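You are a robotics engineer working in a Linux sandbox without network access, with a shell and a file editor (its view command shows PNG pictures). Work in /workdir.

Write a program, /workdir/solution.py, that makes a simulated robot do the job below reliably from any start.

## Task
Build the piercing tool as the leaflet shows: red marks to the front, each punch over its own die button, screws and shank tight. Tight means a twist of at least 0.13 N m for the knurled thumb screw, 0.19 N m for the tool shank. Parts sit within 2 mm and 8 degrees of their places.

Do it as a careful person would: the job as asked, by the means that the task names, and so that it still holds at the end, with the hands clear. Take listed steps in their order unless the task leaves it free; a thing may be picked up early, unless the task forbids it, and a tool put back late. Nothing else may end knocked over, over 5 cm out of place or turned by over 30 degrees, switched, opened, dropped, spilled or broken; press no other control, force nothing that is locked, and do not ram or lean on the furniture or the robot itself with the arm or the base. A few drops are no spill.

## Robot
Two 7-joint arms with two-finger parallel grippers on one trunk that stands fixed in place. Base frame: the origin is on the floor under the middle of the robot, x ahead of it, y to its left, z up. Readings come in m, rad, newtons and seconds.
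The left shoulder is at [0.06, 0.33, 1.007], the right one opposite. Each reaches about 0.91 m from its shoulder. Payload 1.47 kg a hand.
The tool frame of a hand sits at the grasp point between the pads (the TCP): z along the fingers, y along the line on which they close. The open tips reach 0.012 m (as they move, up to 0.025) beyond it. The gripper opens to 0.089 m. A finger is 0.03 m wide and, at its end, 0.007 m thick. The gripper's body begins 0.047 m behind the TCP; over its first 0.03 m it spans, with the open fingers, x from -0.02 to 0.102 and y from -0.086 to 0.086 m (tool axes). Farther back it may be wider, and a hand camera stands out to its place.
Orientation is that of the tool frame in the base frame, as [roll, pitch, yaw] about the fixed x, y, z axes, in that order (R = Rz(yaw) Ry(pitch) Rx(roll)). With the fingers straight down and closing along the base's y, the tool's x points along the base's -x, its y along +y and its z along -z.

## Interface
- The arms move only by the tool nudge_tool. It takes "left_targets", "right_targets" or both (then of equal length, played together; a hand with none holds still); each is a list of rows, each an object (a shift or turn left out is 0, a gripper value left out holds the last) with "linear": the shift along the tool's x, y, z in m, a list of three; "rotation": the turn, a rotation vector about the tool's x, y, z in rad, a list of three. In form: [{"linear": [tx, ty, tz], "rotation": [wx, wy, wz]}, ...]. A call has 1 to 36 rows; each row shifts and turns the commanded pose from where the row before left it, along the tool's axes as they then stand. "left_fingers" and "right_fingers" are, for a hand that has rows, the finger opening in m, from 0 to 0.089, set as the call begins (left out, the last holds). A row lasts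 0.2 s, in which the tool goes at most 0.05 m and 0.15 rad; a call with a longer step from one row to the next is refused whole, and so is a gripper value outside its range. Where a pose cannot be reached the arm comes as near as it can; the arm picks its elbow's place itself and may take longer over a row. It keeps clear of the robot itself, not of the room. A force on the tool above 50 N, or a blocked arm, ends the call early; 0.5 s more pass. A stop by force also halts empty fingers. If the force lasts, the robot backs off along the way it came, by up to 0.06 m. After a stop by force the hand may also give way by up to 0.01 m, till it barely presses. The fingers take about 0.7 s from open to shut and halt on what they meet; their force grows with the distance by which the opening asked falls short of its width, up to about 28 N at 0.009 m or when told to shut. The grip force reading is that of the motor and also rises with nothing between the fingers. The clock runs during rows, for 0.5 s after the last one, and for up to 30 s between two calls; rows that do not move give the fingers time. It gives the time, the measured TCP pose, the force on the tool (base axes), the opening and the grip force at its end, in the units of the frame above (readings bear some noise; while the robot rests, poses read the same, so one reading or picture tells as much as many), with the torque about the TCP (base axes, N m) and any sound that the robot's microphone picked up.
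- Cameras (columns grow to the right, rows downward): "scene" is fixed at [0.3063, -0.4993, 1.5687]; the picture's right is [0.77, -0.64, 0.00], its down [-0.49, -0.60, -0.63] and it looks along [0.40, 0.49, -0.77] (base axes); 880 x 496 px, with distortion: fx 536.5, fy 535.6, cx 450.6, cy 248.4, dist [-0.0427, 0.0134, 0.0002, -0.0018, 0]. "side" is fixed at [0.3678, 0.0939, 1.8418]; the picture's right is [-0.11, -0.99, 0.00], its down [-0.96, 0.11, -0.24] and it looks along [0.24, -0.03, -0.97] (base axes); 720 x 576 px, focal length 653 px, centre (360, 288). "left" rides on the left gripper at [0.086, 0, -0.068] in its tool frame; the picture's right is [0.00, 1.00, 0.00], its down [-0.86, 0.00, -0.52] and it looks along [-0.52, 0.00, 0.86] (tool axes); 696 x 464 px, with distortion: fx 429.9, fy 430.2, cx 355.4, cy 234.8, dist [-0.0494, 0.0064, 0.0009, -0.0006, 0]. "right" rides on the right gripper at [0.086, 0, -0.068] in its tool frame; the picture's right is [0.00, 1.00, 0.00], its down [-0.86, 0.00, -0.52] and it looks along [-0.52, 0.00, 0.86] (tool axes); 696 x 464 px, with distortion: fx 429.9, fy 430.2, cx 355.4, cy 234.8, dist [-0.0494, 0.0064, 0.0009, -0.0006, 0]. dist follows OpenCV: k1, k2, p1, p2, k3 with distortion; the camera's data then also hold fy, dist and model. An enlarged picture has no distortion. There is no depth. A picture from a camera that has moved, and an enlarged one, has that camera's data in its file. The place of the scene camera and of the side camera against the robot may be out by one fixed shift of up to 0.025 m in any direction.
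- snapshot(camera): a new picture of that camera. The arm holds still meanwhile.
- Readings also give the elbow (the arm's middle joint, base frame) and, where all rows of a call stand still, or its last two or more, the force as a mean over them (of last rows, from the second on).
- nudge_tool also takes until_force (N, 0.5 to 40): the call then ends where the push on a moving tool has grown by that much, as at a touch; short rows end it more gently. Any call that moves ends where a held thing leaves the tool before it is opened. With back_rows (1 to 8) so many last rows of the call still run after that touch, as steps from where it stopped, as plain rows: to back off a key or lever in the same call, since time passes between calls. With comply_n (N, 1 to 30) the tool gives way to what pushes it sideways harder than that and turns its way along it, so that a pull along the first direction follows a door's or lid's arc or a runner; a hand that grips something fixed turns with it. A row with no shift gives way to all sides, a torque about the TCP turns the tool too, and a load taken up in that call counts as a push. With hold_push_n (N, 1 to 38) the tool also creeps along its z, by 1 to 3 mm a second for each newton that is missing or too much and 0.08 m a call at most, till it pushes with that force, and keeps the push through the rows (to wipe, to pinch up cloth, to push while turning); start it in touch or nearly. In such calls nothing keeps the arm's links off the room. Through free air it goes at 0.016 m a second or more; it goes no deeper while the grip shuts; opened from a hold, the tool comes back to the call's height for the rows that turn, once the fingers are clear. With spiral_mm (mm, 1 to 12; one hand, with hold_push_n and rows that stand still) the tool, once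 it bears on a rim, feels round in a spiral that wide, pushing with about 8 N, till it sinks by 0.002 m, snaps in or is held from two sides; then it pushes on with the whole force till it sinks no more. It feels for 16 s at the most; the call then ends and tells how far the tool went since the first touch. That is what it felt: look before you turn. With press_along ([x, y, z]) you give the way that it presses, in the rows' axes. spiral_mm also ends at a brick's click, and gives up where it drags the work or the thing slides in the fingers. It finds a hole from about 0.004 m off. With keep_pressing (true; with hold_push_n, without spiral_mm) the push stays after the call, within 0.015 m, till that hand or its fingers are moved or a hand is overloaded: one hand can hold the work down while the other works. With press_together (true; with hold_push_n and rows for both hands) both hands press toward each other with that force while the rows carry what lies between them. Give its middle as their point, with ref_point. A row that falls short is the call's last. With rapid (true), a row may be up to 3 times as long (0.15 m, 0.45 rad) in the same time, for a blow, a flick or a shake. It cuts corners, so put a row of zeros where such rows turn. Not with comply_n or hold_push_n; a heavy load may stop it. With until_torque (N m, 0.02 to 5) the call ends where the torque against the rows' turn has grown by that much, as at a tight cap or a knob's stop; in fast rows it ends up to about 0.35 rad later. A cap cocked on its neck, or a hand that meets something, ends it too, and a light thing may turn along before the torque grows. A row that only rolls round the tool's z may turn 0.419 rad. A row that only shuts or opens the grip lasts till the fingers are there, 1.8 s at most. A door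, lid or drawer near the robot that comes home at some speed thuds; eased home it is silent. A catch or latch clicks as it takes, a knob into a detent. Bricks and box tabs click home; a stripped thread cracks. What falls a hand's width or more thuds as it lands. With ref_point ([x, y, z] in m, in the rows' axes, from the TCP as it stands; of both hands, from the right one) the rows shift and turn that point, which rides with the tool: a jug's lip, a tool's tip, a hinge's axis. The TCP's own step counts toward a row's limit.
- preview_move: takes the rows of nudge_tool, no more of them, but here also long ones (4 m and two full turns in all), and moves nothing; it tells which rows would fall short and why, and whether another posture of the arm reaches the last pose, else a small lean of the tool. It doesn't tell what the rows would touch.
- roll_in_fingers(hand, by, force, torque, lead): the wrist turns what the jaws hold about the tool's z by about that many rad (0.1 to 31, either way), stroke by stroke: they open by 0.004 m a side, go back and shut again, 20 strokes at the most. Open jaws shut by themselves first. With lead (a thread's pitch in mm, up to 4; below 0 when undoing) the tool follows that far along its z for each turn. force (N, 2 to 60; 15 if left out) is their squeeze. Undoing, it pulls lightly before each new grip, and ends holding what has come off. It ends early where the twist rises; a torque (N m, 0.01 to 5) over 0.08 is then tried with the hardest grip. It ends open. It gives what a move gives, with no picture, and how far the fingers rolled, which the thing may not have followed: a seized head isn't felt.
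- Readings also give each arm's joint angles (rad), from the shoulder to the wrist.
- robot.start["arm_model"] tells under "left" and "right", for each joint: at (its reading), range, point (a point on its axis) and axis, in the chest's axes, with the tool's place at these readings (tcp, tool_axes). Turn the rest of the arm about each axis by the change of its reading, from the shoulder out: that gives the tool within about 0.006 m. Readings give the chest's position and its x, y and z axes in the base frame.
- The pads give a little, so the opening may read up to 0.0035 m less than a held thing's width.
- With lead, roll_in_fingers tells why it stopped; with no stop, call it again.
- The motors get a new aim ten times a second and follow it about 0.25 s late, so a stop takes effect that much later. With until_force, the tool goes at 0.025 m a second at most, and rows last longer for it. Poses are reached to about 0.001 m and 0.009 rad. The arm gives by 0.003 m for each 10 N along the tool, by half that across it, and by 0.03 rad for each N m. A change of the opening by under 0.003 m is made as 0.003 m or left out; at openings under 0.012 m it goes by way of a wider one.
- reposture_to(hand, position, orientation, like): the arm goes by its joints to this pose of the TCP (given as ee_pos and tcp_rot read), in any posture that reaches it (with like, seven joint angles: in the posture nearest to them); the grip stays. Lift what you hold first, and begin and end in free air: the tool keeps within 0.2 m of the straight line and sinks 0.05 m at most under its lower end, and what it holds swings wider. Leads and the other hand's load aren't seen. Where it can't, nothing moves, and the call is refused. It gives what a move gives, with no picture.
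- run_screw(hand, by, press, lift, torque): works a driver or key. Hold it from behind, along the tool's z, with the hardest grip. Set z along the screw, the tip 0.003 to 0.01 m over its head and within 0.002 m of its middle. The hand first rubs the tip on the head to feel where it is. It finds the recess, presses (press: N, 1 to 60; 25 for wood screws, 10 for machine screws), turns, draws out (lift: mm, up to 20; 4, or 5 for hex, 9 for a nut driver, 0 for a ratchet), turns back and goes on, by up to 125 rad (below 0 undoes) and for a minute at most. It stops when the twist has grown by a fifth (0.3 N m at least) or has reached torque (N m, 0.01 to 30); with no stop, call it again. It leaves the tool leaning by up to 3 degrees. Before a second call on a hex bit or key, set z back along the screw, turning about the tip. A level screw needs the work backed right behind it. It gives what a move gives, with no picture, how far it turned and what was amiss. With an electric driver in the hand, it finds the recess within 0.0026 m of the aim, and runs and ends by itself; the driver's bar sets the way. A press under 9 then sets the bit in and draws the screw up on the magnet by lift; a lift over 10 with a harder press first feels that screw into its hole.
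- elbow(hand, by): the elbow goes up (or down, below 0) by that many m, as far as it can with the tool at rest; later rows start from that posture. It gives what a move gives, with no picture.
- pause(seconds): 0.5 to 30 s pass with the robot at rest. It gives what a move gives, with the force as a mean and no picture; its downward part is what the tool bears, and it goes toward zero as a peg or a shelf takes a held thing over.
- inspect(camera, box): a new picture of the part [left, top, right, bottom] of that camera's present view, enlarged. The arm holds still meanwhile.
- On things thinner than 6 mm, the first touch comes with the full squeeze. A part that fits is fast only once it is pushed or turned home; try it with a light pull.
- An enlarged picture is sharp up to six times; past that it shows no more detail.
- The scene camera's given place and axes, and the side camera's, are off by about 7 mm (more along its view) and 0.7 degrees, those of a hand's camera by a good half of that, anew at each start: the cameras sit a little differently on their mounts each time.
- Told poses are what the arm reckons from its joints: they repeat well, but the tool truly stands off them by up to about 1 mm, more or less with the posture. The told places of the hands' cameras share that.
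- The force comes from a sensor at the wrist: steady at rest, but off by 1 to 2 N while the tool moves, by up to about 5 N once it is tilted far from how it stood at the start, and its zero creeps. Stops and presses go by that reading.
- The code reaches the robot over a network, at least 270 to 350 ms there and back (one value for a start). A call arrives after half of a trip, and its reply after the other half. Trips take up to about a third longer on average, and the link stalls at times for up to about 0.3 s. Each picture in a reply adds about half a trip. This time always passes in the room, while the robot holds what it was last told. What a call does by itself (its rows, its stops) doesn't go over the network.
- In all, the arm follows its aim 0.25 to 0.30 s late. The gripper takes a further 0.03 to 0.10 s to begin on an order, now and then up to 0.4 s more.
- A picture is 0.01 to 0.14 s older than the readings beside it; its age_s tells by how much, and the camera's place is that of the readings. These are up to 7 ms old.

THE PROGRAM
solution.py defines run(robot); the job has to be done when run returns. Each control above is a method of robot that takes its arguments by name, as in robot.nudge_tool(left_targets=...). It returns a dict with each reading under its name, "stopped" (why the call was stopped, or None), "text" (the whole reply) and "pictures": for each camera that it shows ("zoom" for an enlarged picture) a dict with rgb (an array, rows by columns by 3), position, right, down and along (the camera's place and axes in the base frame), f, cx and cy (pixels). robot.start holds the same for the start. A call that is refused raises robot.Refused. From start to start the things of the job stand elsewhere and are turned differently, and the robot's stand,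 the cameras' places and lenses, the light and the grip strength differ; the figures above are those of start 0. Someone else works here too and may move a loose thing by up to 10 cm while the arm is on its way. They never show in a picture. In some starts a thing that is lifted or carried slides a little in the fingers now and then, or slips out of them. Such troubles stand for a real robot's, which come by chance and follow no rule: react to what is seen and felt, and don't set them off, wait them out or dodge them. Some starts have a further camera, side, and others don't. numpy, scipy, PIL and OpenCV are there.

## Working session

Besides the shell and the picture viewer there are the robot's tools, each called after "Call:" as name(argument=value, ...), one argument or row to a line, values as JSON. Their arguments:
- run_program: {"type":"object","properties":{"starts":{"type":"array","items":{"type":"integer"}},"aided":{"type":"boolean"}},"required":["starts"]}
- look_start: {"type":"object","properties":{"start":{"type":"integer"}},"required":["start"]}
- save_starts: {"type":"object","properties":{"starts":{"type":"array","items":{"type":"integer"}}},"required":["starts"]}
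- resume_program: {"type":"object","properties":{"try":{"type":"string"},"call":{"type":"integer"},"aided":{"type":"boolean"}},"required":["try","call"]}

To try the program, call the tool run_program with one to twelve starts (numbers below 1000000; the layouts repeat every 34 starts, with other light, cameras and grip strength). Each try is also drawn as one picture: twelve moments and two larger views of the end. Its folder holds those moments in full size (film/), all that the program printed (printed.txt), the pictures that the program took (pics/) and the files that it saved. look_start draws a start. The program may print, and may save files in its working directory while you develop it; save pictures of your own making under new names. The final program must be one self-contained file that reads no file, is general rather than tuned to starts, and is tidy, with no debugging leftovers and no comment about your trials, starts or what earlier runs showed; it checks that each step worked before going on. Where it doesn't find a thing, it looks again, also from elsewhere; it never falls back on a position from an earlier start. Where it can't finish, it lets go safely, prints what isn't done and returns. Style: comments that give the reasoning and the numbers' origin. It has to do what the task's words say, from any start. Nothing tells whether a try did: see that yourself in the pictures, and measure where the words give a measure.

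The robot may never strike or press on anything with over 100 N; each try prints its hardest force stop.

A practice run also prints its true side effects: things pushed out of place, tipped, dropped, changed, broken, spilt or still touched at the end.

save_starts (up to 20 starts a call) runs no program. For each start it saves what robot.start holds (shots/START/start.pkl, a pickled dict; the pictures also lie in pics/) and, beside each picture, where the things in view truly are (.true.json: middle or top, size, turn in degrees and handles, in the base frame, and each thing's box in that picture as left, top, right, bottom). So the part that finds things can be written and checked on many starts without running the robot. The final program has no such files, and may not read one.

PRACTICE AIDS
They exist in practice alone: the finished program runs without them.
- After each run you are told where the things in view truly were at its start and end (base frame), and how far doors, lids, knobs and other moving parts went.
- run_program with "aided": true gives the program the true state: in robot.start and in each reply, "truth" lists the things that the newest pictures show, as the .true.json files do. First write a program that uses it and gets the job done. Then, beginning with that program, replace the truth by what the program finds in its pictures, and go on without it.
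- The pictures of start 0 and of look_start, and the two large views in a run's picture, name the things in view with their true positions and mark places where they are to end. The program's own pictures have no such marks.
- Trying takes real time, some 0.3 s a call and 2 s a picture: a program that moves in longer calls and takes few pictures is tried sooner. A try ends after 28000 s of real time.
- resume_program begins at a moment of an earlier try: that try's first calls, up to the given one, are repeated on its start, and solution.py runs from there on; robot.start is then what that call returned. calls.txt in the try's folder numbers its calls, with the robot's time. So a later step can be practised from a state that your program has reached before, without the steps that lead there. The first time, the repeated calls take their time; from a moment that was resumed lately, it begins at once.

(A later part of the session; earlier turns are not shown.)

Call:
run_program(
  starts=[9,15,5,6,7,8,10,11],
  aided=true,
)

```text
start 9: the program ran to its end; ended at 75 s after 39 calls; force stops 0; side effects: none; picture: runs/037_start9/film.png
truly, at the start (base frame, m): packing plate middle [0.663, 0.326, 0.761], turned -96.0 degrees; die plate middle [0.749, 0.317, 0.764], turned -96.0 degrees; stripper plate middle [0.818, 0.277, 0.763], turned -95.0 degrees; punch holder middle [0.741, 0.125, 0.762], turned 180.0 degrees; backing plate middle [0.562, 0.032, 0.762], turned -88.0 degrees; round die button middle [0.588, -0.182, 0.77], turned -95.0 degrees; round punch middle [0.647, -0.187, 0.772], turned -95.0 degrees; square die button middle [0.584, -0.232, 0.77], turned -95.0 degrees; square punch middle [0.643, -0.237, 0.772], turned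 -95.0 degrees; oblong die button middle [0.58, -0.282, 0.77], turned -95.0 degrees; oblong punch middle [0.639, -0.287, 0.772], turned -95.0 degrees; triangular die button middle [0.576, -0.332, 0.77], turned -95.0 degrees; triangular punch middle [0.635, -0.337, 0.772], turned -95.0 degrees; dowel pin middle [0.702, -0.192, 0.769], turned -95.0 degrees; die spring middle [0.762, -0.197, 0.792], turned -95.0 degrees; dowel pin middle [0.698, -0.242, 0.769], turned -95.0 degrees
truly, at the end (base frame, m): packing plate middle [0.663, 0.326, 0.761], turned -96.0 degrees; die plate middle [0.749, 0.317, 0.764], turned -96.0 degrees; stripper plate middle [0.818, 0.277, 0.763], turned -95.0 degrees; punch holder middle [0.741, 0.125, 0.762], turned 180.0 degrees; backing plate middle [0.562, 0.032, 0.762], turned -88.0 degrees; round die button middle [0.588, -0.182, 0.77], turned -95.0 degrees; round punch middle [0.647, -0.187, 0.772], turned -95.0 degrees; square die button middle [0.584, -0.232, 0.77], turned -95.0 degrees; square punch middle [0.643, -0.237, 0.772], turned -95.0 degrees; oblong die button middle [0.58, -0.282, 0.77], turned -95.0 degrees; oblong punch middle [0.639, -0.287, 0.772], turned -95.0 degrees; triangular die button middle [0.576, -0.332, 0.77], turned -95.0 degrees; triangular punch middle [0.635, -0.337, 0.772], turned -95.0 degrees; dowel pin middle [0.702, -0.192, 0.769], turned -95.0 degrees; die spring middle [0.762, -0.197, 0.792], turned -95.0 degrees; dowel pin middle [0.698, -0.242, 0.769], turned -95.0 degrees

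start 15: the program ran to its end; ended at 75 s after 39 calls; force stops 0; side effects: none; picture: runs/037_start15/film.png
truly, at the start (base frame, m): packing plate middle [0.541, 0.32, 0.761], turned -91.0 degrees; die plate middle [0.8, 0.207, 0.75], turned 66.0 degrees; stripper plate middle [0.662, 0.135, 0.746], turned 21.0 degrees; punch holder middle [0.761, 0.392, 0.77], turned 47.0 degrees; backing plate middle [0.544, -0.019, 0.762], turned -96.0 degrees; round die button middle [0.585, -0.199, 0.77], turned -97.0 degrees; round punch middle [0.644, -0.206, 0.772], turned -97.0 degrees; square die button middle [0.579, -0.249, 0.77], turned -97.0 degrees; square punch middle [0.638, -0.256, 0.772], turned -97.0 degrees; oblong die button middle [0.574, -0.298, 0.77], turned -97.0 degrees; oblong punch middle [0.632, -0.305, 0.772], turned -97.0 degrees; triangular die button middle [0.568, -0.348, 0.77], turned -97.0 degrees; triangular punch middle [0.626, -0.355, 0.772], turned -97.0 degrees; dowel pin middle [0.698, -0.212, 0.769], turned -97.0 degrees; die spring middle [0.758, -0.219, 0.792], turned -97.0 degrees; dowel pin middle [0.693, -0.262, 0.769], turned -97.0 degrees
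truly, at the end (base frame, m): packing plate middle [0.541, 0.32, 0.761], turned -91.0 degrees; die plate middle [0.8, 0.207, 0.75], turned 66.0 degrees; stripper plate middle [0.662, 0.135, 0.746], turned 21.0 degrees; punch holder middle [0.761, 0.392, 0.77], turned 47.0 degrees; backing plate middle [0.544, -0.019, 0.762], turned -96.0 degrees; round die button middle [0.585, -0.199, 0.77], turned -97.0 degrees; round punch middle [0.644, -0.206, 0.772], turned -97.0 degrees; square die button middle [0.579, -0.249, 0.77], turned -97.0 degrees; square punch middle [0.638, -0.256, 0.772], turned -97.0 degrees; oblong die button middle [0.574, -0.298, 0.77], turned -97.0 degrees; oblong punch middle [0.632, -0.305, 0.772], turned -97.0 degrees; triangular die button middle [0.568, -0.348, 0.77], turned -97.0 degrees; triangular punch middle [0.626, -0.355, 0.772], turned -97.0 degrees; dowel pin middle [0.698, -0.212, 0.769], turned -97.0 degrees; die spring middle [0.758, -0.219, 0.792], turned -97.0 degrees; dowel pin middle [0.693, -0.262, 0.769], turned -97.0 degrees

start 5: the program ran to its end; ended at 76 s after 38 calls; force stops 0; side effects: none; picture: runs/037_start5/film.png
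truly, at the start (base frame, m): packing plate middle [0.597, 0.36, 0.761], turned -89.0 degrees; die plate middle [0.683, 0.362, 0.764], turned -89.0 degrees; stripper plate middle [0.783, 0.309, 0.761], turned -62.0 degrees; punch holder middle [0.899, 0.406, 0.769], turned -98.0 degrees; backing plate middle [0.588, 0.135, 0.762], turned -107.0 degrees; round die button middle [0.625, -0.141, 0.77], turned -117.0 degrees; round punch middle [0.678, -0.167, 0.772], turned -117.0 degrees; square die button middle [0.603, -0.186, 0.77], turned -117.0 degrees; square punch middle [0.656, -0.212, 0.772], turned -117.0 degrees; oblong die button middle [0.581, -0.231, 0.77], turned -117.0 degrees; oblong punch middle [0.633, -0.257, 0.772], turned -117.0 degrees; triangular die button middle [0.558, -0.275, 0.77], turned -117.0 degrees; triangular punch middle [0.611, -0.302, 0.772], turned -117.0 degrees; dowel pin middle [0.727, -0.192, 0.769], turned -117.0 degrees; die spring middle [0.781, -0.219, 0.792], turned -117.0 degrees; dowel pin middle [0.705, -0.237, 0.769], turned -117.0 degrees
truly, at the end (base frame, m): packing plate middle [0.597, 0.36, 0.761], turned -89.0 degrees; die plate middle [0.683, 0.362, 0.764], turned -89.0 degrees; stripper plate middle [0.783, 0.309, 0.761], turned -62.0 degrees; punch holder middle [0.899, 0.406, 0.769], turned -98.0 degrees; backing plate middle [0.588, 0.135, 0.762], turned -107.0 degrees; round die button middle [0.625, -0.141, 0.77], turned -117.0 degrees; round punch middle [0.678, -0.167, 0.772], turned -117.0 degrees; square die button middle [0.603, -0.186, 0.77], turned -117.0 degrees; square punch middle [0.656, -0.212, 0.772], turned -117.0 degrees; oblong die button middle [0.581, -0.231, 0.77], turned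 -117.0 degrees; oblong punch middle [0.633, -0.257, 0.772], turned -117.0 degrees; triangular die button middle [0.558, -0.275, 0.77], turned -117.0 degrees; triangular punch middle [0.611, -0.302, 0.772], turned -117.0 degrees; dowel pin middle [0.727, -0.192, 0.769], turned -117.0 degrees; die spring middle [0.781, -0.219, 0.792], turned -117.0 degrees; dowel pin middle [0.705, -0.237, 0.769], turned -117.0 degrees

start 6: the program ran to its end; ended at 72 s after 38 calls; force stops 0; side effects: none; picture: runs/037_start6/film.png
truly, at the start (base frame, m): packing plate middle [0.572, 0.272, 0.761], turned -77.0 degrees; die plate middle [0.704, 0.209, 0.761], turned -55.0 degrees; stripper plate middle [0.816, 0.075, 0.746], turned 104.0 degrees; punch holder middle [0.895, 0.391, 0.761], turned -136.0 degrees; backing plate middle [0.556, 0.035, 0.762], turned -76.0 degrees; round die button middle [0.574, -0.253, 0.77], turned -68.0 degrees; round punch middle [0.629, -0.231, 0.772], turned -68.0 degrees; square die button middle [0.593, -0.299, 0.77], turned -68.0 degrees; square punch middle [0.648, -0.277, 0.772], turned -68.0 degrees; oblong die button middle [0.612, -0.346, 0.77], turned -68.0 degrees; oblong punch middle [0.666, -0.324, 0.772], turned -68.0 degrees; triangular die button middle [0.63, -0.392, 0.77], turned -68.0 degrees; triangular punch middle [0.685, -0.37, 0.772], turned -68.0 degrees; dowel pin middle [0.68, -0.21, 0.769], turned -68.0 degrees; die spring middle [0.736, -0.188, 0.792], turned -68.0 degrees; dowel pin middle [0.699, -0.257, 0.769], turned -68.0 degrees
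truly, at the end (base frame, m): packing plate middle [0.572, 0.272, 0.761], turned -77.0 degrees; die plate middle [0.704, 0.209, 0.761], turned -55.0 degrees; stripper plate middle [0.816, 0.075, 0.746], turned 104.0 degrees; punch holder middle [0.895, 0.391, 0.761], turned -136.0 degrees; backing plate middle [0.556, 0.035, 0.762], turned -76.0 degrees; round die button middle [0.574, -0.253, 0.77], turned -68.0 degrees; round punch middle [0.629, -0.231, 0.772], turned -68.0 degrees; square die button middle [0.593, -0.299, 0.77], turned -68.0 degrees; square punch middle [0.648, -0.277, 0.772], turned -68.0 degrees; oblong die button middle [0.612, -0.346, 0.77], turned -68.0 degrees; oblong punch middle [0.666, -0.324, 0.772], turned -68.0 degrees; triangular die button middle [0.63, -0.392, 0.77], turned -68.0 degrees; triangular punch middle [0.685, -0.37, 0.772], turned -68.0 degrees; dowel pin middle [0.68, -0.21, 0.769], turned -68.0 degrees; die spring middle [0.736, -0.188, 0.792], turned -68.0 degrees; dowel pin middle [0.699, -0.257, 0.769], turned -68.0 degrees

start 7: the program ran to its end; ended at 74 s after 38 calls; force stops 0; side effects: none; picture: runs/037_start7/film.png
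truly, at the start (base frame, m): packing plate middle [0.587, 0.331, 0.761], turned -86.0 degrees; die plate middle [0.658, 0.192, 0.746], turned -82.0 degrees; stripper plate middle [0.784, 0.21, 0.746], turned 166.0 degrees; punch holder middle [0.925, 0.36, 0.761], turned 14.0 degrees; backing plate middle [0.574, -0.011, 0.762], turned -74.0 degrees; round die button middle [0.605, -0.166, 0.77], turned -99.0 degrees; round punch middle [0.663, -0.176, 0.772], turned -99.0 degrees; square die button middle [0.597, -0.215, 0.77], turned -99.0 degrees; square punch middle [0.655, -0.225, 0.772], turned -99.0 degrees; oblong die button middle [0.588, -0.265, 0.77], turned -99.0 degrees; oblong punch middle [0.647, -0.274, 0.772], turned -99.0 degrees; triangular die button middle [0.58, -0.314, 0.77], turned -99.0 degrees; triangular punch middle [0.638, -0.324, 0.772], turned -99.0 degrees; dowel pin middle [0.717, -0.185, 0.769], turned -99.0 degrees; die spring middle [0.776, -0.194, 0.792], turned -99.0 degrees; dowel pin middle [0.709, -0.234, 0.769], turned -99.0 degrees
truly, at the end (base frame, m): packing plate middle [0.587, 0.331, 0.761], turned -86.0 degrees; die plate middle [0.658, 0.192, 0.746], turned -82.0 degrees; stripper plate middle [0.784, 0.21, 0.746], turned 166.0 degrees; punch holder middle [0.925, 0.36, 0.761], turned 14.0 degrees; backing plate middle [0.574, -0.011, 0.762], turned -74.0 degrees; round die button middle [0.605, -0.166, 0.77], turned -99.0 degrees; round punch middle [0.663, -0.176, 0.772], turned -99.0 degrees; square die button middle [0.597, -0.215, 0.77], turned -99.0 degrees; square punch middle [0.655, -0.225, 0.772], turned -99.0 degrees; oblong die button middle [0.588, -0.265, 0.77], turned -99.0 degrees; oblong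 punch middle [0.647, -0.274, 0.772], turned -99.0 degrees; triangular die button middle [0.58, -0.314, 0.77], turned -99.0 degrees; triangular punch middle [0.638, -0.324, 0.772], turned -99.0 degrees; dowel pin middle [0.717, -0.185, 0.769], turned -99.0 degrees; die spring middle [0.776, -0.194, 0.792], turned -99.0 degrees; dowel pin middle [0.709, -0.234, 0.769], turned -99.0 degrees

start 8: the program ran to its end; ended at 74 s after 38 calls; force stops 0; side effects: none; picture: runs/037_start8/film.png
truly, at the start (base frame, m): packing plate middle [0.553, 0.427, 0.761], turned -98.0 degrees; die plate middle [0.638, 0.414, 0.764], turned -98.0 degrees; stripper plate middle [0.891, 0.412, 0.746], turned 90.0 degrees; punch holder middle [0.74, 0.471, 0.771], turned 75.0 degrees; backing plate middle [0.561, 0.101, 0.762], turned -82.0 degrees; round die button middle [0.596, -0.134, 0.77], turned -84.0 degrees; round punch middle [0.655, -0.128, 0.772], turned -84.0 degrees; square die button middle [0.602, -0.184, 0.77], turned -84.0 degrees; square punch middle [0.66, -0.178, 0.772], turned -84.0 degrees; oblong die button middle [0.607, -0.234, 0.77], turned -84.0 degrees; oblong punch middle [0.666, -0.228, 0.772], turned -84.0 degrees; triangular die button middle [0.612, -0.284, 0.77], turned -84.0 degrees; triangular punch middle [0.671, -0.277, 0.772], turned -84.0 degrees; dowel pin middle [0.71, -0.122, 0.769], turned -84.0 degrees; die spring middle [0.769, -0.116, 0.792], turned -84.0 degrees; dowel pin middle [0.715, -0.172, 0.769], turned -84.0 degrees
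truly, at the end (base frame, m): packing plate middle [0.553, 0.427, 0.761], turned -98.0 degrees; die plate middle [0.638, 0.414, 0.764], turned -98.0 degrees; stripper plate middle [0.891, 0.412, 0.746], turned 90.0 degrees; punch holder middle [0.74, 0.471, 0.771], turned 75.0 degrees; backing plate middle [0.561, 0.101, 0.762], turned -82.0 degrees; round die button middle [0.596, -0.134, 0.77], turned -84.0 degrees; round punch middle [0.655, -0.128, 0.772], turned -84.0 degrees; square die button middle [0.602, -0.184, 0.77], turned -84.0 degrees; square punch middle [0.66, -0.178, 0.772], turned -84.0 degrees; oblong die button middle [0.607, -0.234, 0.77], turned -84.0 degrees; oblong punch middle [0.666, -0.228, 0.772], turned -84.0 degrees; triangular die button middle [0.612, -0.284, 0.77], turned -84.0 degrees; triangular punch middle [0.671, -0.277, 0.772], turned -84.0 degrees; dowel pin middle [0.71, -0.122, 0.769], turned -84.0 degrees; die spring middle [0.769, -0.116, 0.792], turned -84.0 degrees; dowel pin middle [0.715, -0.172, 0.769], turned -84.0 degrees

start 10: the program ran to its end; ended at 75 s after 38 calls; force stops 0; side effects: none; picture: runs/037_start10/film.png
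truly, at the start (base frame, m): packing plate middle [0.565, 0.45, 0.761], turned -101.0 degrees; die plate middle [0.649, 0.368, 0.76], turned 82.0 degrees; stripper plate middle [0.753, 0.325, 0.757], turned 59.0 degrees; punch holder middle [0.873, 0.421, 0.766], turned 84.0 degrees; backing plate middle [0.572, 0.1, 0.762], turned -85.0 degrees; round die button middle [0.567, -0.166, 0.77], turned -89.0 degrees; round punch middle [0.626, -0.165, 0.772], turned -89.0 degrees; square die button middle [0.568, -0.216, 0.77], turned -89.0 degrees; square punch middle [0.627, -0.215, 0.772], turned -89.0 degrees; oblong die button middle [0.569, -0.266, 0.77], turned -89.0 degrees; oblong punch middle [0.628, -0.265, 0.772], turned -89.0 degrees; triangular die button middle [0.57, -0.316, 0.77], turned -89.0 degrees; triangular punch middle [0.629, -0.315, 0.772], turned -89.0 degrees; dowel pin middle [0.681, -0.164, 0.769], turned -89.0 degrees; die spring middle [0.741, -0.163, 0.792], turned -89.0 degrees; dowel pin middle [0.682, -0.214, 0.769], turned -89.0 degrees
truly, at the end (base frame, m): packing plate middle [0.565, 0.45, 0.761], turned -101.0 degrees; die plate middle [0.649, 0.368, 0.76], turned 82.0 degrees; stripper plate middle [0.753, 0.325, 0.757], turned 59.0 degrees; punch holder middle [0.873, 0.421, 0.766], turned 84.0 degrees; backing plate middle [0.572, 0.1, 0.762], turned -85.0 degrees; round die button middle [0.567, -0.166, 0.77], turned -89.0 degrees; round punch middle [0.626, -0.165, 0.772], turned -89.0 degrees; square die button middle [0.568, -0.216, 0.77], turned -89.0 degrees; square punch middle [0.627, -0.215, 0.772], turned -89.0 degrees; oblong die button middle [0.569, -0.266, 0.77], turned -89.0 degrees; oblong punch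 middle [0.628, -0.265, 0.772], turned -89.0 degrees; triangular die button middle [0.57, -0.316, 0.77], turned -89.0 degrees; triangular punch middle [0.629, -0.315, 0.772], turned -89.0 degrees; dowel pin middle [0.681, -0.164, 0.769], turned -89.0 degrees; die spring middle [0.741, -0.163, 0.792], turned -89.0 degrees; dowel pin middle [0.682, -0.214, 0.769], turned -89.0 degrees

start 11: the program ran to its end; ended at 75 s after 39 calls; force stops 0; side effects: none; picture: runs/037_start11/film.png
truly, at the start (base frame, m): packing plate middle [0.603, 0.395, 0.761], turned -105.0 degrees; die plate middle [0.704, 0.193, 0.746], turned -22.0 degrees; stripper plate middle [0.796, 0.437, 0.755], turned -44.0 degrees; punch holder middle [0.827, 0.147, 0.757], turned 90.0 degrees; backing plate middle [0.572, 0.008, 0.762], turned -119.0 degrees; round die button middle [0.569, -0.204, 0.77], turned -96.0 degrees; round punch middle [0.628, -0.21, 0.772], turned -96.0 degrees; square die button middle [0.565, -0.254, 0.77], turned -96.0 degrees; square punch middle [0.623, -0.259, 0.772], turned -96.0 degrees; oblong die button middle [0.56, -0.304, 0.77], turned -96.0 degrees; oblong punch middle [0.618, -0.309, 0.772], turned -96.0 degrees; triangular die button middle [0.555, -0.353, 0.77], turned -96.0 degrees; triangular punch middle [0.614, -0.359, 0.772], turned -96.0 degrees; dowel pin middle [0.683, -0.215, 0.769], turned -96.0 degrees; die spring middle [0.743, -0.221, 0.792], turned -96.0 degrees; dowel pin middle [0.678, -0.265, 0.769], turned -96.0 degrees
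truly, at the end (base frame, m): packing plate middle [0.603, 0.395, 0.761], turned -105.0 degrees; die plate middle [0.704, 0.193, 0.746], turned -22.0 degrees; stripper plate middle [0.796, 0.437, 0.755], turned -44.0 degrees; punch holder middle [0.827, 0.147, 0.757], turned 90.0 degrees; backing plate middle [0.572, 0.008, 0.762], turned -119.0 degrees; round die button middle [0.569, -0.204, 0.77], turned -96.0 degrees; round punch middle [0.628, -0.21, 0.772], turned -96.0 degrees; square die button middle [0.565, -0.254, 0.77], turned -96.0 degrees; square punch middle [0.623, -0.259, 0.772], turned -96.0 degrees; oblong die button middle [0.56, -0.304, 0.77], turned -96.0 degrees; oblong punch middle [0.618, -0.309, 0.772], turned -96.0 degrees; triangular die button middle [0.555, -0.353, 0.77], turned -96.0 degrees; triangular punch middle [0.614, -0.359, 0.772], turned -96.0 degrees; dowel pin middle [0.683, -0.215, 0.769], turned -96.0 degrees; die spring middle [0.743, -0.221, 0.792], turned -96.0 degrees; dowel pin middle [0.678, -0.265, 0.769], turned -96.0 degrees
```

```bash
cd /workdir; for d in runs/037*; do echo $d; grep -E "^[0-9]+ (left|right|rack|stand|leaflet|tray) |None|Trace" $d/log.txt | cut -c1-120; done
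```

```text
runs/037_start10
38 tray [ 677.1 -238.4  763.2] yaw -88.85 tilt 0.00
38 rack [694.2 425.  737.8] yaw -100.75 tilt 0.00
38 stand [571.2  99.4 739. ] yaw -85.33 tilt 0.00
38 leaflet [874.5  62.5 743. ] yaw -88.00 tilt 0.00
38 punch holder None
38 right [ 1.62 -1.39 -3.28] [-0.28 -0.07 -0.31] base [710.3  79.9 761.3] yaw -90.07 tilt 0.00
38 left [ 1.45 -1.26  5.13] [ 0.22 -0.08  0.07] base [710.4  79.7 761. ] yaw -90.01 tilt 0.00
runs/037_start11
39 tray [ 672.5 -288.6  763.8] yaw -95.47 tilt 0.00
39 rack [726.5 361.2 739.2] yaw -105.78 tilt 0.00
39 stand [572.9   8.6 738.4] yaw -119.36 tilt 0.00
39 leaflet [916.5  14.5 742.4] yaw -98.50 tilt 0.00
39 right [-3.04  1.43  2.33] [ 0.15  0.4  -0.25] base [711.9  30.4 761.8] yaw -89.91 tilt 0.00
39 left [-1.81 -0.41  3.3 ] [ 0.18 -0.11 -0.17] base [711.2  29.5 760.4] yaw -90.10 tilt 0.00
runs/037_start15
39 tray [ 683.3 -286.5  761.5] yaw -96.72 tilt 0.00
39 rack [667.9 316.8 737.9] yaw -90.71 tilt 0.00
39 stand [544.4 -19.2 738.9] yaw -95.16 tilt 0.00
39 leaflet [882.5  24.5 743. ] yaw -89.50 tilt 0.00
39 right [-4.3  -1.26 -1.83] [-0.18  0.1   0.18] base [710.  -21.2 760.3] yaw -90.10 tilt 0.00
39 left [ 0.36 -0.15 -1.27] [-0.09  0.14 -0.12] base [710.7 -20.2 761. ] yaw -90.04 tilt 0.00
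runs/037_start5
38 tray None
38 rack [730.  363.4 738.5] yaw -88.60 tilt 0.00
38 stand [589.  135.1 739.5] yaw -106.74 tilt 0.00
38 leaflet [914.5 -71.5 743.5] yaw -82.00 tilt 0.00
38 right [ 1.    6.87 -0.28] [ 0.88 -0.4  -0.9 ] base [710.2  28.7 751.8] yaw -89.10 tilt 0.00
38 left [-1.5   0.22 -4.15] [-0.   -0.18  0.05] base [710.9  29.5 761.5] yaw -89.98 tilt 0.00
runs/037_start6
38 tray [ 704.1 -280.9  763.8] yaw -68.21 tilt 0.00
38 rack [699.6 301.1 727.8] yaw -76.53 tilt 0.00
38 stand [556.1  35.8 739.4] yaw -76.26 tilt 0.00
38 leaflet [936.5  34.5 743.4] yaw -91.00 tilt 0.00
38 right [0.52 1.02 0.4 ] [-0.24 -0.26 -0.  ] base [711.2  30.1 761.8] yaw -89.98 tilt 0.00
38 left [ 1.26 -3.33 -4.55] [ 0.03  0.18 -0.04] base [710.6  29.7 761.4] yaw -89.93 tilt 0.00
runs/037_start7
38 tray [ 701.6 -258.6  763.5] yaw -99.49 tilt 0.00
38 rack [715.7 339.2 738.1] yaw -86.46 tilt 0.00
38 stand [575.2 -11.7 738.5] yaw -74.35 tilt 0.00
38 leaflet [906.5   8.5 742.4] yaw -95.50 tilt 0.00
38 right [ 4.05 -1.72  8.07] [ 0.37 -0.44  0.36] base [712.5  29.2 761.5] yaw -90.03 tilt 0.00
38 left [-2.16 -3.01  0.63] [0.24 0.09 0.12] base [712.2  29.  760.4] yaw -90.27 tilt 0.00
runs/037_start8
38 tray [ 712.7 -197.3  763.5] yaw -83.86 tilt 0.00
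38 rack [679.5 406.9 738.4] yaw -98.25 tilt 0.00
38 stand [562.1 100.9 739.2] yaw -82.07 tilt 0.00
38 leaflet [918.5  96.5 743.3] yaw -89.50 tilt 0.00
38 right [ 1.11 -3.12  5.51] [-0.24  0.06  0.56] base [710.9 129.8 761.1] yaw -90.05 tilt 0.00
38 left [-0.33 -1.02  2.97] [ 0.43  0.49 -0.19] base [711.5 129.6 761.3] yaw -90.08 tilt 0.00
runs/037_start9
39 tray [ 690.7 -266.6  763.5] yaw -94.70 tilt 0.00
39 rack [793.2 313.6 725. ] yaw -96.53 tilt 0.00
39 stand [561.5  31.  739.6] yaw -87.88 tilt 0.00
39 leaflet [898.5 -65.5 743.7] yaw -80.50 tilt 0.00
39 right [-1.02 -0.28 -3.68] [-0.12  0.26  0.2 ] base [710.9 -20.2 761.3] yaw -89.97 tilt 0.00
39 left [ 1.48 -3.97 -1.19] [-0.18  0.42  0.3 ] base [710.2 -24.7 761.7] yaw -90.14 tilt 0.00
```

```bash
cd /workdir; ls; ls src dev; wc src/*; ls runs | tail -20
```

```text
dev
pics
runs
shots
solution.py
src
start0
v
dev:
build.sh
common.py
dry.py
dryall.sh
e1.py
e10.py
e11.py
e12.py
e2.py
e3.py
e4.py
e5.py
e6.py
e7.py
e8.py
e9.py
ed.py
h.py
k1.py
kin0.py
layouts.pkl
lib0.py
m1.py
m10.py
m11.py
m12.py
m13.py
m14.py
m15.py
m16.py
m17.py
m18.py
m19.py
m2.py
m20.py
m21.py
m22.py
m23.py
m24.py
m25.py
m26.py
m27.py
m28.py
m29.py
m3.py
m30.py
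m31.py
m32.py
m33.py
m4.py
m5.py
m6.py
m7.py
m8.py
m9.py
mont.py
src_027
src_030
st.py
state.sh
sum.sh

src:
a_geometry.py
b_parts.py
c_vision.py
d_arm.py
e_grips.py
f_scene.py
g_plans.py
h_job.py
   224   1064   8714 src/a_geometry.py
   203   1517  11002 src/b_parts.py
   261   1840  13828 src/c_vision.py
   289   1929  15458 src/d_arm.py
   117    934   6563 src/e_grips.py
   155   1109   8822 src/f_scene.py
   275   2251  17370 src/g_plans.py
   502   3345  27599 src/h_job.py
  2026  13989 109356 total
027_start2
028_start1
028_start3
029_start1
030_start1
031_start1
032_start1
033_start1
034_start1
035_start4
036_start0
036_start9
037_start10
037_start11
037_start15
037_start5
037_start6
037_start7
037_start8
037_start9
```

```bash
cd /workdir; cat src/a_*.py src/b_*.py
```

```text
from collections import namedtuple
from contextlib import suppress
from copy import copy
from itertools import compress, product

import cv2
import numpy as np
from scipy import fft, ndimage
from scipy.optimize import least_squares
from scipy.spatial.transform import Rotation

MM = 0.001
DEG = np.pi / 180
EX, EY, EZ = np.eye(3)


class Trouble(Exception):
    """A step did not work out as planned."""


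# ---------------------------------------------------------------- geometry
# A pose is a 4 x 4 matrix; stacks of poses have leading axes.

def turn(vector):
    return Rotation.from_rotvec(vector).as_matrix()


def turn_vector(matrix):
    return Rotation.from_matrix(matrix).as_rotvec()


def pose(place=(0, 0, 0), axes=np.eye(3)):
    place, axes = np.asarray(place, float), np.asarray(axes, float)
    result = np.zeros(np.broadcast_shapes(place.shape[:-1], axes.shape[:-2]) + (4, 4))
    result[..., :3, :3], result[..., :3, 3], result[..., 3, 3] = axes, place, 1
    return result


def at_mm(x=0, y=0, z=0, yaw=0):
    return pose(np.array([x, y, z]) * MM, turn(EZ * yaw))


def inverse(frame):
    axes = np.swapaxes(frame[..., :3, :3], -1, -2)
    return pose(-(axes @ frame[..., :3, 3:])[..., 0], axes)


def carry(frame, points):
    """Points given in a frame, in the coordinates that the frame is given in."""
    return np.asarray(points) @ frame[:3, :3].T + frame[:3, 3]


def shifted(frame, shift):
    result = frame.copy()
    result[..., :3, 3] += shift
    return result


def turned_about(frame, point, vector):
    axes = turn(vector)
    return pose(point - axes @ point, axes) @ frame


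def unit(vectors):
    return vectors / (np.linalg.norm(vectors, axis=-1, keepdims=True) + 1e-12)


def wrap(angle, period=2 * np.pi):
    return (angle + period / 2) % period - period / 2


def yaw_of(frame):
    return np.arctan2(frame[..., 1, 0], frame[..., 0, 0])


def tilt_of(frame):
    return np.arccos(np.clip(frame[..., 2, 2], -1, 1))


def on_floor(frame, height):
    """The level pose under a frame, at that height."""
    return pose([*frame[:2, 3], height], turn(yaw_of(frame) * EZ))


def changed(frame, change):
    """A pose shifted along and turned about its own axes by six numbers."""
    return frame @ pose(change[:3], turn(change[3:]))


def difference(one, other):
    """The six numbers that change one pose into the other."""
    step = inverse(one) @ other
    return np.r_[step[:3, 3], turn_vector(step[:3, :3])]


def spread_in(frame, doubt):
    """Doubts along and about the axes that a frame is given in, as a covariance in its own."""
    back = inverse(frame)
    axes = back[:3, :3]
    adjoint = np.block([[axes, np.cross(back[:3, 3], axes.T).T], [np.zeros((3, 3)), axes]])
    return adjoint @ np.diag(np.square(doubt)) @ adjoint.T


def spread_about(frame, point, doubt):
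    """The same for doubts about a point of the frame's own."""
    return spread_in(shifted(frame, -carry(frame, point)), doubt)


def apart(one, other):
    """Distance and angle between two poses."""
    return np.linalg.norm(difference(one, other).reshape(2, 3), axis=1)


def leaning(azimuth, lean):
    """Tool axes with the fingers down, leaning toward azimuth, the camera on that side."""
    azimuth, lean = np.broadcast_arrays(azimuth, lean)
    out = np.stack([np.cos(azimuth), np.sin(azimuth), 0 * azimuth], -1)
    cos, sin = np.cos(lean)[..., None], np.sin(lean)[..., None]
    x, z = cos * out + sin * EZ, sin * out - cos * EZ
    return np.stack([x, np.cross(z, x), z], -1)


class Solid:
    """A box, or a cylinder about its z, for clearances and lines of sight."""

    def __init__(self, frame, half, round_=False):
        self.frame, self.half, self.round = frame, np.asarray(half, float), round_

    def moved(self, frame):
        return Solid(frame @ self.frame, self.half, self.round)

    def distance(self, points):
        local = np.abs((points - self.frame[:3, 3]) @ self.frame[:3, :3])
        if self.round:
            local = np.stack([np.hypot(local[..., 0], local[..., 1]), local[..., 2]], -1)
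        over = local - (self.half[1:] if self.round else self.half)
        return np.linalg.norm(np.maximum(over, 0), axis=-1) + np.minimum(over.max(-1), 0)

    def cut(self, starts, rays, grow=0.0):
        """At what share of their length rays enter and leave the solid, grown by that much."""
        start = (starts - self.frame[:3, 3]) @ self.frame[:3, :3]
        ray = rays @ self.frame[:3, :3] + 1e-9
        half = self.half + grow
        one, other = (-half - start) / ray, (half - start) / ray
        enter, leave = np.minimum(one, other).max(-1), np.maximum(one, other).min(-1)
        if self.round:
            start, ray = start[..., :2], ray[..., :2]
            square = (ray ** 2).sum(-1)
            middle = -(ray * start).sum(-1) / square
            spread = middle ** 2 - ((start ** 2).sum(-1) - half[0] ** 2) / square
            spread = np.where(spread > 0, np.sqrt(np.abs(spread)), -np.inf)
            enter, leave = np.maximum(enter, middle - spread), np.minimum(leave, middle + spread)
        return enter, leave

    def hides(self, eye, points, grow):
        enter, leave = self.cut(eye, points - eye, grow)
        return np.maximum(enter, 0) < np.minimum(leave, 1)

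    def surface(self, spacing):
        """Points all over the solid's surface."""
        least = 3 if self.round else 2
        lines = [np.linspace(-h, h, max(least, int(np.ceil(2 * h / spacing)) + 1)) for h in self.half]
        grid = np.stack(np.meshgrid(*lines, indexing='ij'), -1).reshape(-1, 3)
        grid = grid[(np.abs(grid) > self.half - 1e-9).any(1)]
        if self.round:
            flat = grid[:, :2]
            flat *= (np.abs(flat).max(1) / (np.linalg.norm(flat, axis=1) + 1e-12))[:, None]
        return carry(self.frame, grid)


def box(x, y, z):
    """A box between pairs of limits in mm."""
    limits = np.array([x, y, z], float) * MM
    return Solid(pose(limits.mean(1)), np.abs(limits[:, 1] - limits[:, 0]) / 2)


def post(diameter, z, x=0, y=0):
    """An upright cylinder; measures in mm."""
    half = np.array([diameter, diameter, z[1] - z[0]]) * MM / 2
    return Solid(at_mm(x, y, (z[0] + z[1]) / 2), half, True)


class Relief:
    """The height of all that stands on the table, on a grid of 1 mm.

    What lies above the relief can be reached, and left again, straight from above.
    """
    CORNER, SIZE = np.array([0.25, -0.75]), np.array([900, 1500])

    def __init__(self, solids, floor):
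        heights = np.full(self.SIZE, floor, np.float32)
        for solid in solids:
            middle = solid.frame[:2, 3] - self.CORNER
            extent = np.abs(solid.frame[:2, :3]) @ solid.half
            low, high = np.clip(np.array([middle - extent, middle + extent]) / MM + [[0], [2]],
                                0, self.SIZE).astype(int)
            cells = np.moveaxis(np.mgrid[low[0]:high[0], low[1]:high[1]], 0, -1)
            enter, leave = solid.cut(np.insert(cells * MM + self.CORNER, 2, 0, -1), EZ)
            patch = heights[low[0]:high[0], low[1]:high[1]]
            np.maximum(patch, np.where(enter < leave, leave, floor), out=patch)
        self.widened = {0: heights}

    def ground(self, x, y):
        """The height at these places of what is broad enough to bear a small part."""
        broad = cv2.morphologyEx(self.widened[0], cv2.MORPH_OPEN, np.ones((21, 21)))
        cells = [((value - start) / MM).astype(np.float32) for value, start in zip((x, y), self.CORNER)]
        return cv2.remap(broad, cells[1], cells[0], cv2.INTER_NEAREST, borderMode=cv2.BORDER_REPLICATE)

    def rise(self, frames, points, clearance):
        """How far each frame must rise for its points to clear all within so many mm sideways."""
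        if clearance not in self.widened:
            # A square and a diamond together widen by a regular octagon.
            square = round(0.41 * clearance)
            heights = cv2.dilate(self.widened[0], np.ones((2 * square + 1,) * 2))
            self.widened[clearance] = cv2.dilate(
                heights, cv2.getStructuringElement(cv2.MORPH_CROSS, (3, 3)), iterations=clearance - square)
        grid = (shifted(frames, -np.r_[self.CORNER, 0]).reshape(-1, 4, 4)[:, :3] / MM).astype(np.float32)
        points = np.insert(points, 3, 1, 1).T.astype(np.float32)
        result = np.zeros(len(grid))
        for first in range(0, len(grid), 100):
            x, y, z = np.swapaxes(grid[first:first + 100] @ points, 0, 1)
            under = cv2.remap(self.widened[clearance], y, x, cv2.INTER_NEAREST, borderMode=cv2.BORDER_REPLICATE)
            result[first:first + 100] = (under - z * MM).max(1)
        return result.reshape(frames.shape[:-2])


# ---------------------------------------------------------------- the parts
# Measures are in mm, taken from enlarged pictures of the parts. In the frame of
# a part x runs to the right and y to the rear as the leaflet shows it; the
# origin is the middle of its underside (of the top face for the base and the tray).

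def circle(diameter, x=0, y=0):
    angles = np.linspace(0, 2 * np.pi, 48, endpoint=False)
    return np.stack([np.cos(angles), np.sin(angles)], 1) * diameter / 2 + [x, y]


def chamfered(length, width, chamfer, x=0):
    a, b, c = length / 2, width / 2, chamfer
    half = np.array([[a, c - b], [a, b - c], [a - c, b], [c - a, b]])
    return np.vstack([half, -half]) + [x, 0]


def flatted(diameter, flat, x=0):
    """A circle with a flat at its front, as the die buttons and their seats have."""
    points = circle(diameter, x)
    points[:, 1] = np.maximum(points[:, 1], -flat)
    return points


def profile(kind, play, x=0):
    """The cutting profile of a punch, widened all round by play."""
    corners, radius = {'round': ([[0, 0]], 5), 'oblong': ([[0, 3], [0, -3]], 3),
                       'square': ([[4, 4], [-4, 4], [-4, -4], [4, -4]], 0.5),
                       'triangular': ([[0, 4.3], [-4.2, -3.2], [4.2, -3.2]], 0.8)}[kind]
    points = (np.array(corners)[:, None] + circle(2 * (radius + play))).reshape(-1, 2)
    return cv2.convexHull(points.astype(np.float32))[:, 0] + np.array([x, 0.0])


def straight_sides(outline):
    """The ends of an outline's straight sides."""
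    sides = np.stack([outline, np.roll(outline, 1, 0)], 1)
    return list(sides[np.linalg.norm(sides[:, 0] - sides[:, 1], axis=1) > 4])


RED, WARM, GREY = range(3)


class Shape:
    """What a thing looks like and the room that it takes.

    loops: (outline, height) of edges seen from above. walls: (outline, low, high) of
    upright walls, which show their two sides and the near half of their lower edge.
    mark: the middle of the red mark. hue: the colour of the face within the first loop.
    lines: the ends of short, straight edges on that face, which tell how it is turned.
    """

    def __init__(self, solids, loops, walls=(), mark=None, hue=GREY, lines=()):
        self.solids, self.walls, self.hue = solids, walls, hue
        self.lines = [np.insert(ends, 2, loops[0][1], 1) * MM for ends in lines]
        self.mark = None if mark is None else (mark + np.outer([-3, 0, 3], EX)) * MM
        points, tangents, index = [], [], []
        for number, (corners, z) in enumerate(list(loops) + [wall[:2] for wall in walls]):
            closed = np.vstack([corners, corners[:1]])
            run = np.r_[0, np.cumsum(np.linalg.norm(np.diff(closed, axis=0), axis=1))]
            # Long outlines are sampled more thinly, so that the holes keep their say.
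            count = int(np.clip(run[-1] / 1.5, 24, 130))
            where = (np.arange(count) + 0.5) * run[-1] / count
            on = [np.stack([np.interp(where + ahead, run, closed[:, 0]),
                            np.interp(where + ahead, run, closed[:, 1]), 0 * where + z], 1)
                  for ahead in (0, -0.3, 0.3)]
            points.append(on[0] * MM)
            tangents.append(unit(on[2] - on[1]))
            index.append(np.full(count, number))
        self.points, self.tangents, self.loop = map(np.concatenate, (points, tangents, index))
        self.under = self.loop >= len(loops)
        rim = self.loop == 0
        self.face = self.points[rim] + 3 * MM * np.cross(EZ, self.tangents[rim])
        self.hull = np.vstack([solid.surface(np.inf) for solid in solids])
        self.skin = np.vstack([solid.surface(8 * MM) for solid in solids])
        self.middle = (self.hull.min(0) + self.hull.max(0)) / 2

    def edges(self, eye):
        """Points, directions and loop numbers of the edges that are turned to the eye."""
        facing = (np.cross(self.tangents, EZ) * (eye - self.points)).sum(1) > 0
        keep = ~self.under | facing | (eye[2] < self.points[:, 2])
        points, tangents, loops = [self.points[keep]], [self.tangents[keep]], [self.loop[keep]]
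        for number, (corners, low, high) in enumerate(self.walls):
            sight = (corners - eye[:2] / MM) @ [1, 1j]
            angles = np.angle(sight / sight.mean())
            if np.ptp(angles) < 2:
                heights = np.arange(low + 0.7, high, 1.4)
                for corner in corners[[angles.argmin(), angles.argmax()]]:
                    points.append((np.r_[corner, 0] + heights[:, None] * EZ) * MM)
                    tangents.append(np.tile(EZ, (len(heights), 1)))
                    loops.append(np.full(len(heights), -1 - number))
        return np.vstack(points), np.vstack(tangents), np.concatenate(loops)


STATIONS = {'round': -43, 'square': -20, 'oblong': 20, 'triangular': 43}
DOWEL_HOLES = [(-31, -19), (49, 19)]
SCREW_HOLES = [(-31, 19), (31, -19)]
PILLARS = [-78, 78]
PILLAR_HEIGHT = 100
BASE_HEIGHT = 22
TRAY_HEIGHT = 24


def plate(length, width, height, chamfer, holes, marked=True, solids=(), loops=(), hue=GREY):
    faces = [(outline, height) for outline in [chamfered(length, width, chamfer)] + holes]
    body = box((-length / 2, length / 2), (-width / 2, width / 2), (0, height))
    return Shape([body, *solids], faces + list(loops),
                 mark=(-47, 2.5 - width / 2, height) if marked else None, hue=hue)


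def fixing_holes(dowel=8.7, screw=7):
    return [circle(dowel, *at) for at in DOWEL_HOLES] + [circle(screw, *at) for at in SCREW_HOLES]


def stand(length, width, rail_x, rail_length):
    """A board with two rails, on which plates wait."""
    rails = [box((x - 4, x + 4), (-rail_length / 2, rail_length / 2), (6, 18)) for x in (-rail_x, rail_x)]
    return Shape([box((-length / 2, length / 2), (-width / 2, width / 2), (0, 6))] + rails,
                 [(chamfered(length, width, 4), 6)]
                 + [(chamfered(8, rail_length, 0.1, x), 18) for x in (-rail_x, rail_x)], hue=WARM)


BASE = Shape(
    [box((-100, 100), (-50, 50), (-BASE_HEIGHT, 0)), box((-122, 122), (-12, 12), (-BASE_HEIGHT, -6))]
    + [post(14, (0, PILLAR_HEIGHT), x) for x in PILLARS],
    [(outline, 0) for outline in [chamfered(200, 100, 8)] + fixing_holes(8.2, 6.7)]
    + [(circle(10.2, x), PILLAR_HEIGHT) for x in PILLARS], mark=(-47, -47.5, 0))
PACKING = plate(116, 56, 6, 2, fixing_holes(8.8, 7.1) + [circle(13.5, x) for x in STATIONS.values()])
DIE = plate(116, 56, 13, 2, fixing_holes() + [flatted(18.7, 7.3, x) for x in STATIONS.values()])
STRIPPER = plate(116, 56, 12, 2, fixing_holes() + [profile(k, 0.75, x) for k, x in STATIONS.items()],
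                 hue=WARM)
HOLDER = plate(190, 46, 12, 6,
               [circle(14.5, x) for x in PILLARS] + [profile(k, 0.3, x) for k, x in STATIONS.items()],
               solids=[post(10, (12, 34))], loops=[(circle(9), 34)])
BACKING = plate(190, 36, 8, 6, [circle(15.3, x) for x in PILLARS] + [circle(11.4)], marked=False)
RACK = stand(116, 336, 39, 326)
STAND = stand(120, 60, 41, 46)

DOWEL = Shape([post(8, (0, 45)), post(6, (45, 47))], [(circle(6), 47), (circle(8), 45)], [(circle(8), 2, 45)])
SCREW = Shape([post(19.3, (36, 52)), post(6, (0, 36))], [(circle(19.3), 52)],
              [(circle(19.3), 36, 52), (circle(6), 1.5, 36)])
SPRING = Shape([post(25.6, (0, 56))], [(circle(25.6), 53.5), (circle(16), 53.5)], [(circle(25.6), 2.5, 53.5)],
               hue=WARM)
SHANK = Shape([post(25, (0, 38.5)), post(21, (38.5, 42))], [(circle(21), 42)], [(circle(25), 0, 38.5)])
BUTTONS = {kind: Shape([post(14, (0, 13)), post(17.4, (0, 13), y=0.3)],
                       [(flatted(17.8, 6.9), 13), (profile(kind, 0.5), 13)], [(flatted(18, 7), 1.3, 13)],
                       hue=WARM if kind == 'square' else GREY,
                       lines=[[(-4.8, -6.3), (4.8, -6.3)]] + straight_sides(profile(kind, 0.6)))
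           for kind in STATIONS}
PUNCHES = {kind: Shape([post(15.9, (44, 51.2)), post(6, (0, 44)), post(14.4, (51.2, 52))],
                       [(circle(14.4), 52), (circle(15.9), 51.2)], [(circle(15.9), 44, 51.2), (profile(kind, 0), 1.5, 44)],
                       hue=WARM if kind == 'square' else GREY)
           for kind in STATIONS}

# Where the small parts wait on the tray; the long ones stand 18 mm deep in holes.
COLUMNS = [-75, -25, 25, 75]
TRAY_PLACES = {
    **{f'{kind} die button': (x, -110, 0) for kind, x in zip(STATIONS, COLUMNS)},
    **{f'{kind} punch': (x, -50, -18) for kind, x in zip(STATIONS, COLUMNS)},
    'left dowel pin': (-75, 5, -18), 'right dowel pin': (-25, 5, -18),
    'left thumb screw': (25, 5, -18), 'right thumb screw': (75, 5, -18),
    'left die spring': (-75, 65, 0), 'right die spring': (-17, 65, 0), 'tool shank': (40, 65, 0)}
TRAY = Shape([box((-100, 100), (-140, 140), (-TRAY_HEIGHT, 0))], [(chamfered(200, 280, 4), 0)])
# The leaflet is known by its foot; it leans back by 29 degrees.
LEAFLET = Shape([box((-225, 225), (-3, 100), (0, 310)).moved(pose(axes=turn(-29 * DEG * EX)))],
                [(np.array([[-213, 0], [213, 0]]), 0)])
LEAFLET.face = np.linspace([-0.213, 0.008, 0], [0.213, 0.008, 0], 40)


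# ---------------------------------------------------------------- the hand
OPEN = 0.089


def tip_reach(gap):
    """How far the fingertips are beyond the TCP: they swing on links of 55 mm."""
    return (np.sqrt(55 ** 2 - (gap / MM / 2 - 9) ** 2) - 30) * MM


def finger_solids(gap):
    """The fingers and their links in the tool's frame, as the other hand's camera shows them."""
    inner, tip = gap / MM / 2, tip_reach(gap) / MM
    elbow = 59 + 0.38 * (gap / MM - 18) - inner
    pieces = [(15.2, (-0.2, 3), (-42, 0.3)), (16.3, (2, 7), (-42, -1)), (10, (7, 14), (-42, -4)),
              (9, (14, 20), (-45, -22)), (15, (2, 18), (-65, -37)), (8, (14, 32), (-68, -45)),
              (8, (30, elbow), (-90, -55))]
    return [box((-x, x), side * np.add(y, inner), np.add(z, tip)) for x, y, z in pieces for side in (-1, 1)]


# The two edges of each open pad that the hand camera sees against the room, in a
# frame between the pads with y toward the tips.
PADS = Shape([box((-15, 15), (-19, 19), (z, 1.06 * z)) for z in (-44.45, 44.45)],
             [(np.array(edge), z) for z in (-44.45, 44.45) for edge in ([[-15, 2], [-15, 16]], [[-12, 19], [12, 19]])])
PADS_ON_TOOL = pose(EZ * (tip_reach(OPEN) - 19 * MM), turn(EX * np.pi / 2))
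# The gripper's body, its plug, the camera and the wrist, whose knuckle may stand to any side.
HAND_BODY = [box((-23, 31), (-53, 53), (-75, -44)), box((-38, 38), (-53, 53), (-150, -75)),
             box((-59, -30), (-19, 19), (-118, -76)), box((68, 106), (-15, 15), (-110, -60)),
             post(100, (-200, -150)), post(240, (-295, -200))]
BODY_POINTS = np.vstack([solid.surface(22 * MM if solid.round else 11 * MM) for solid in HAND_BODY])


def hand_points(*gaps):
    """Points all over the hand, closer together than the thinnest obstacle, with the fingers at each gap."""
    return np.vstack([BODY_POINTS] + [solid.surface(7 * MM) for gap in gaps for solid in finger_solids(gap)])
```

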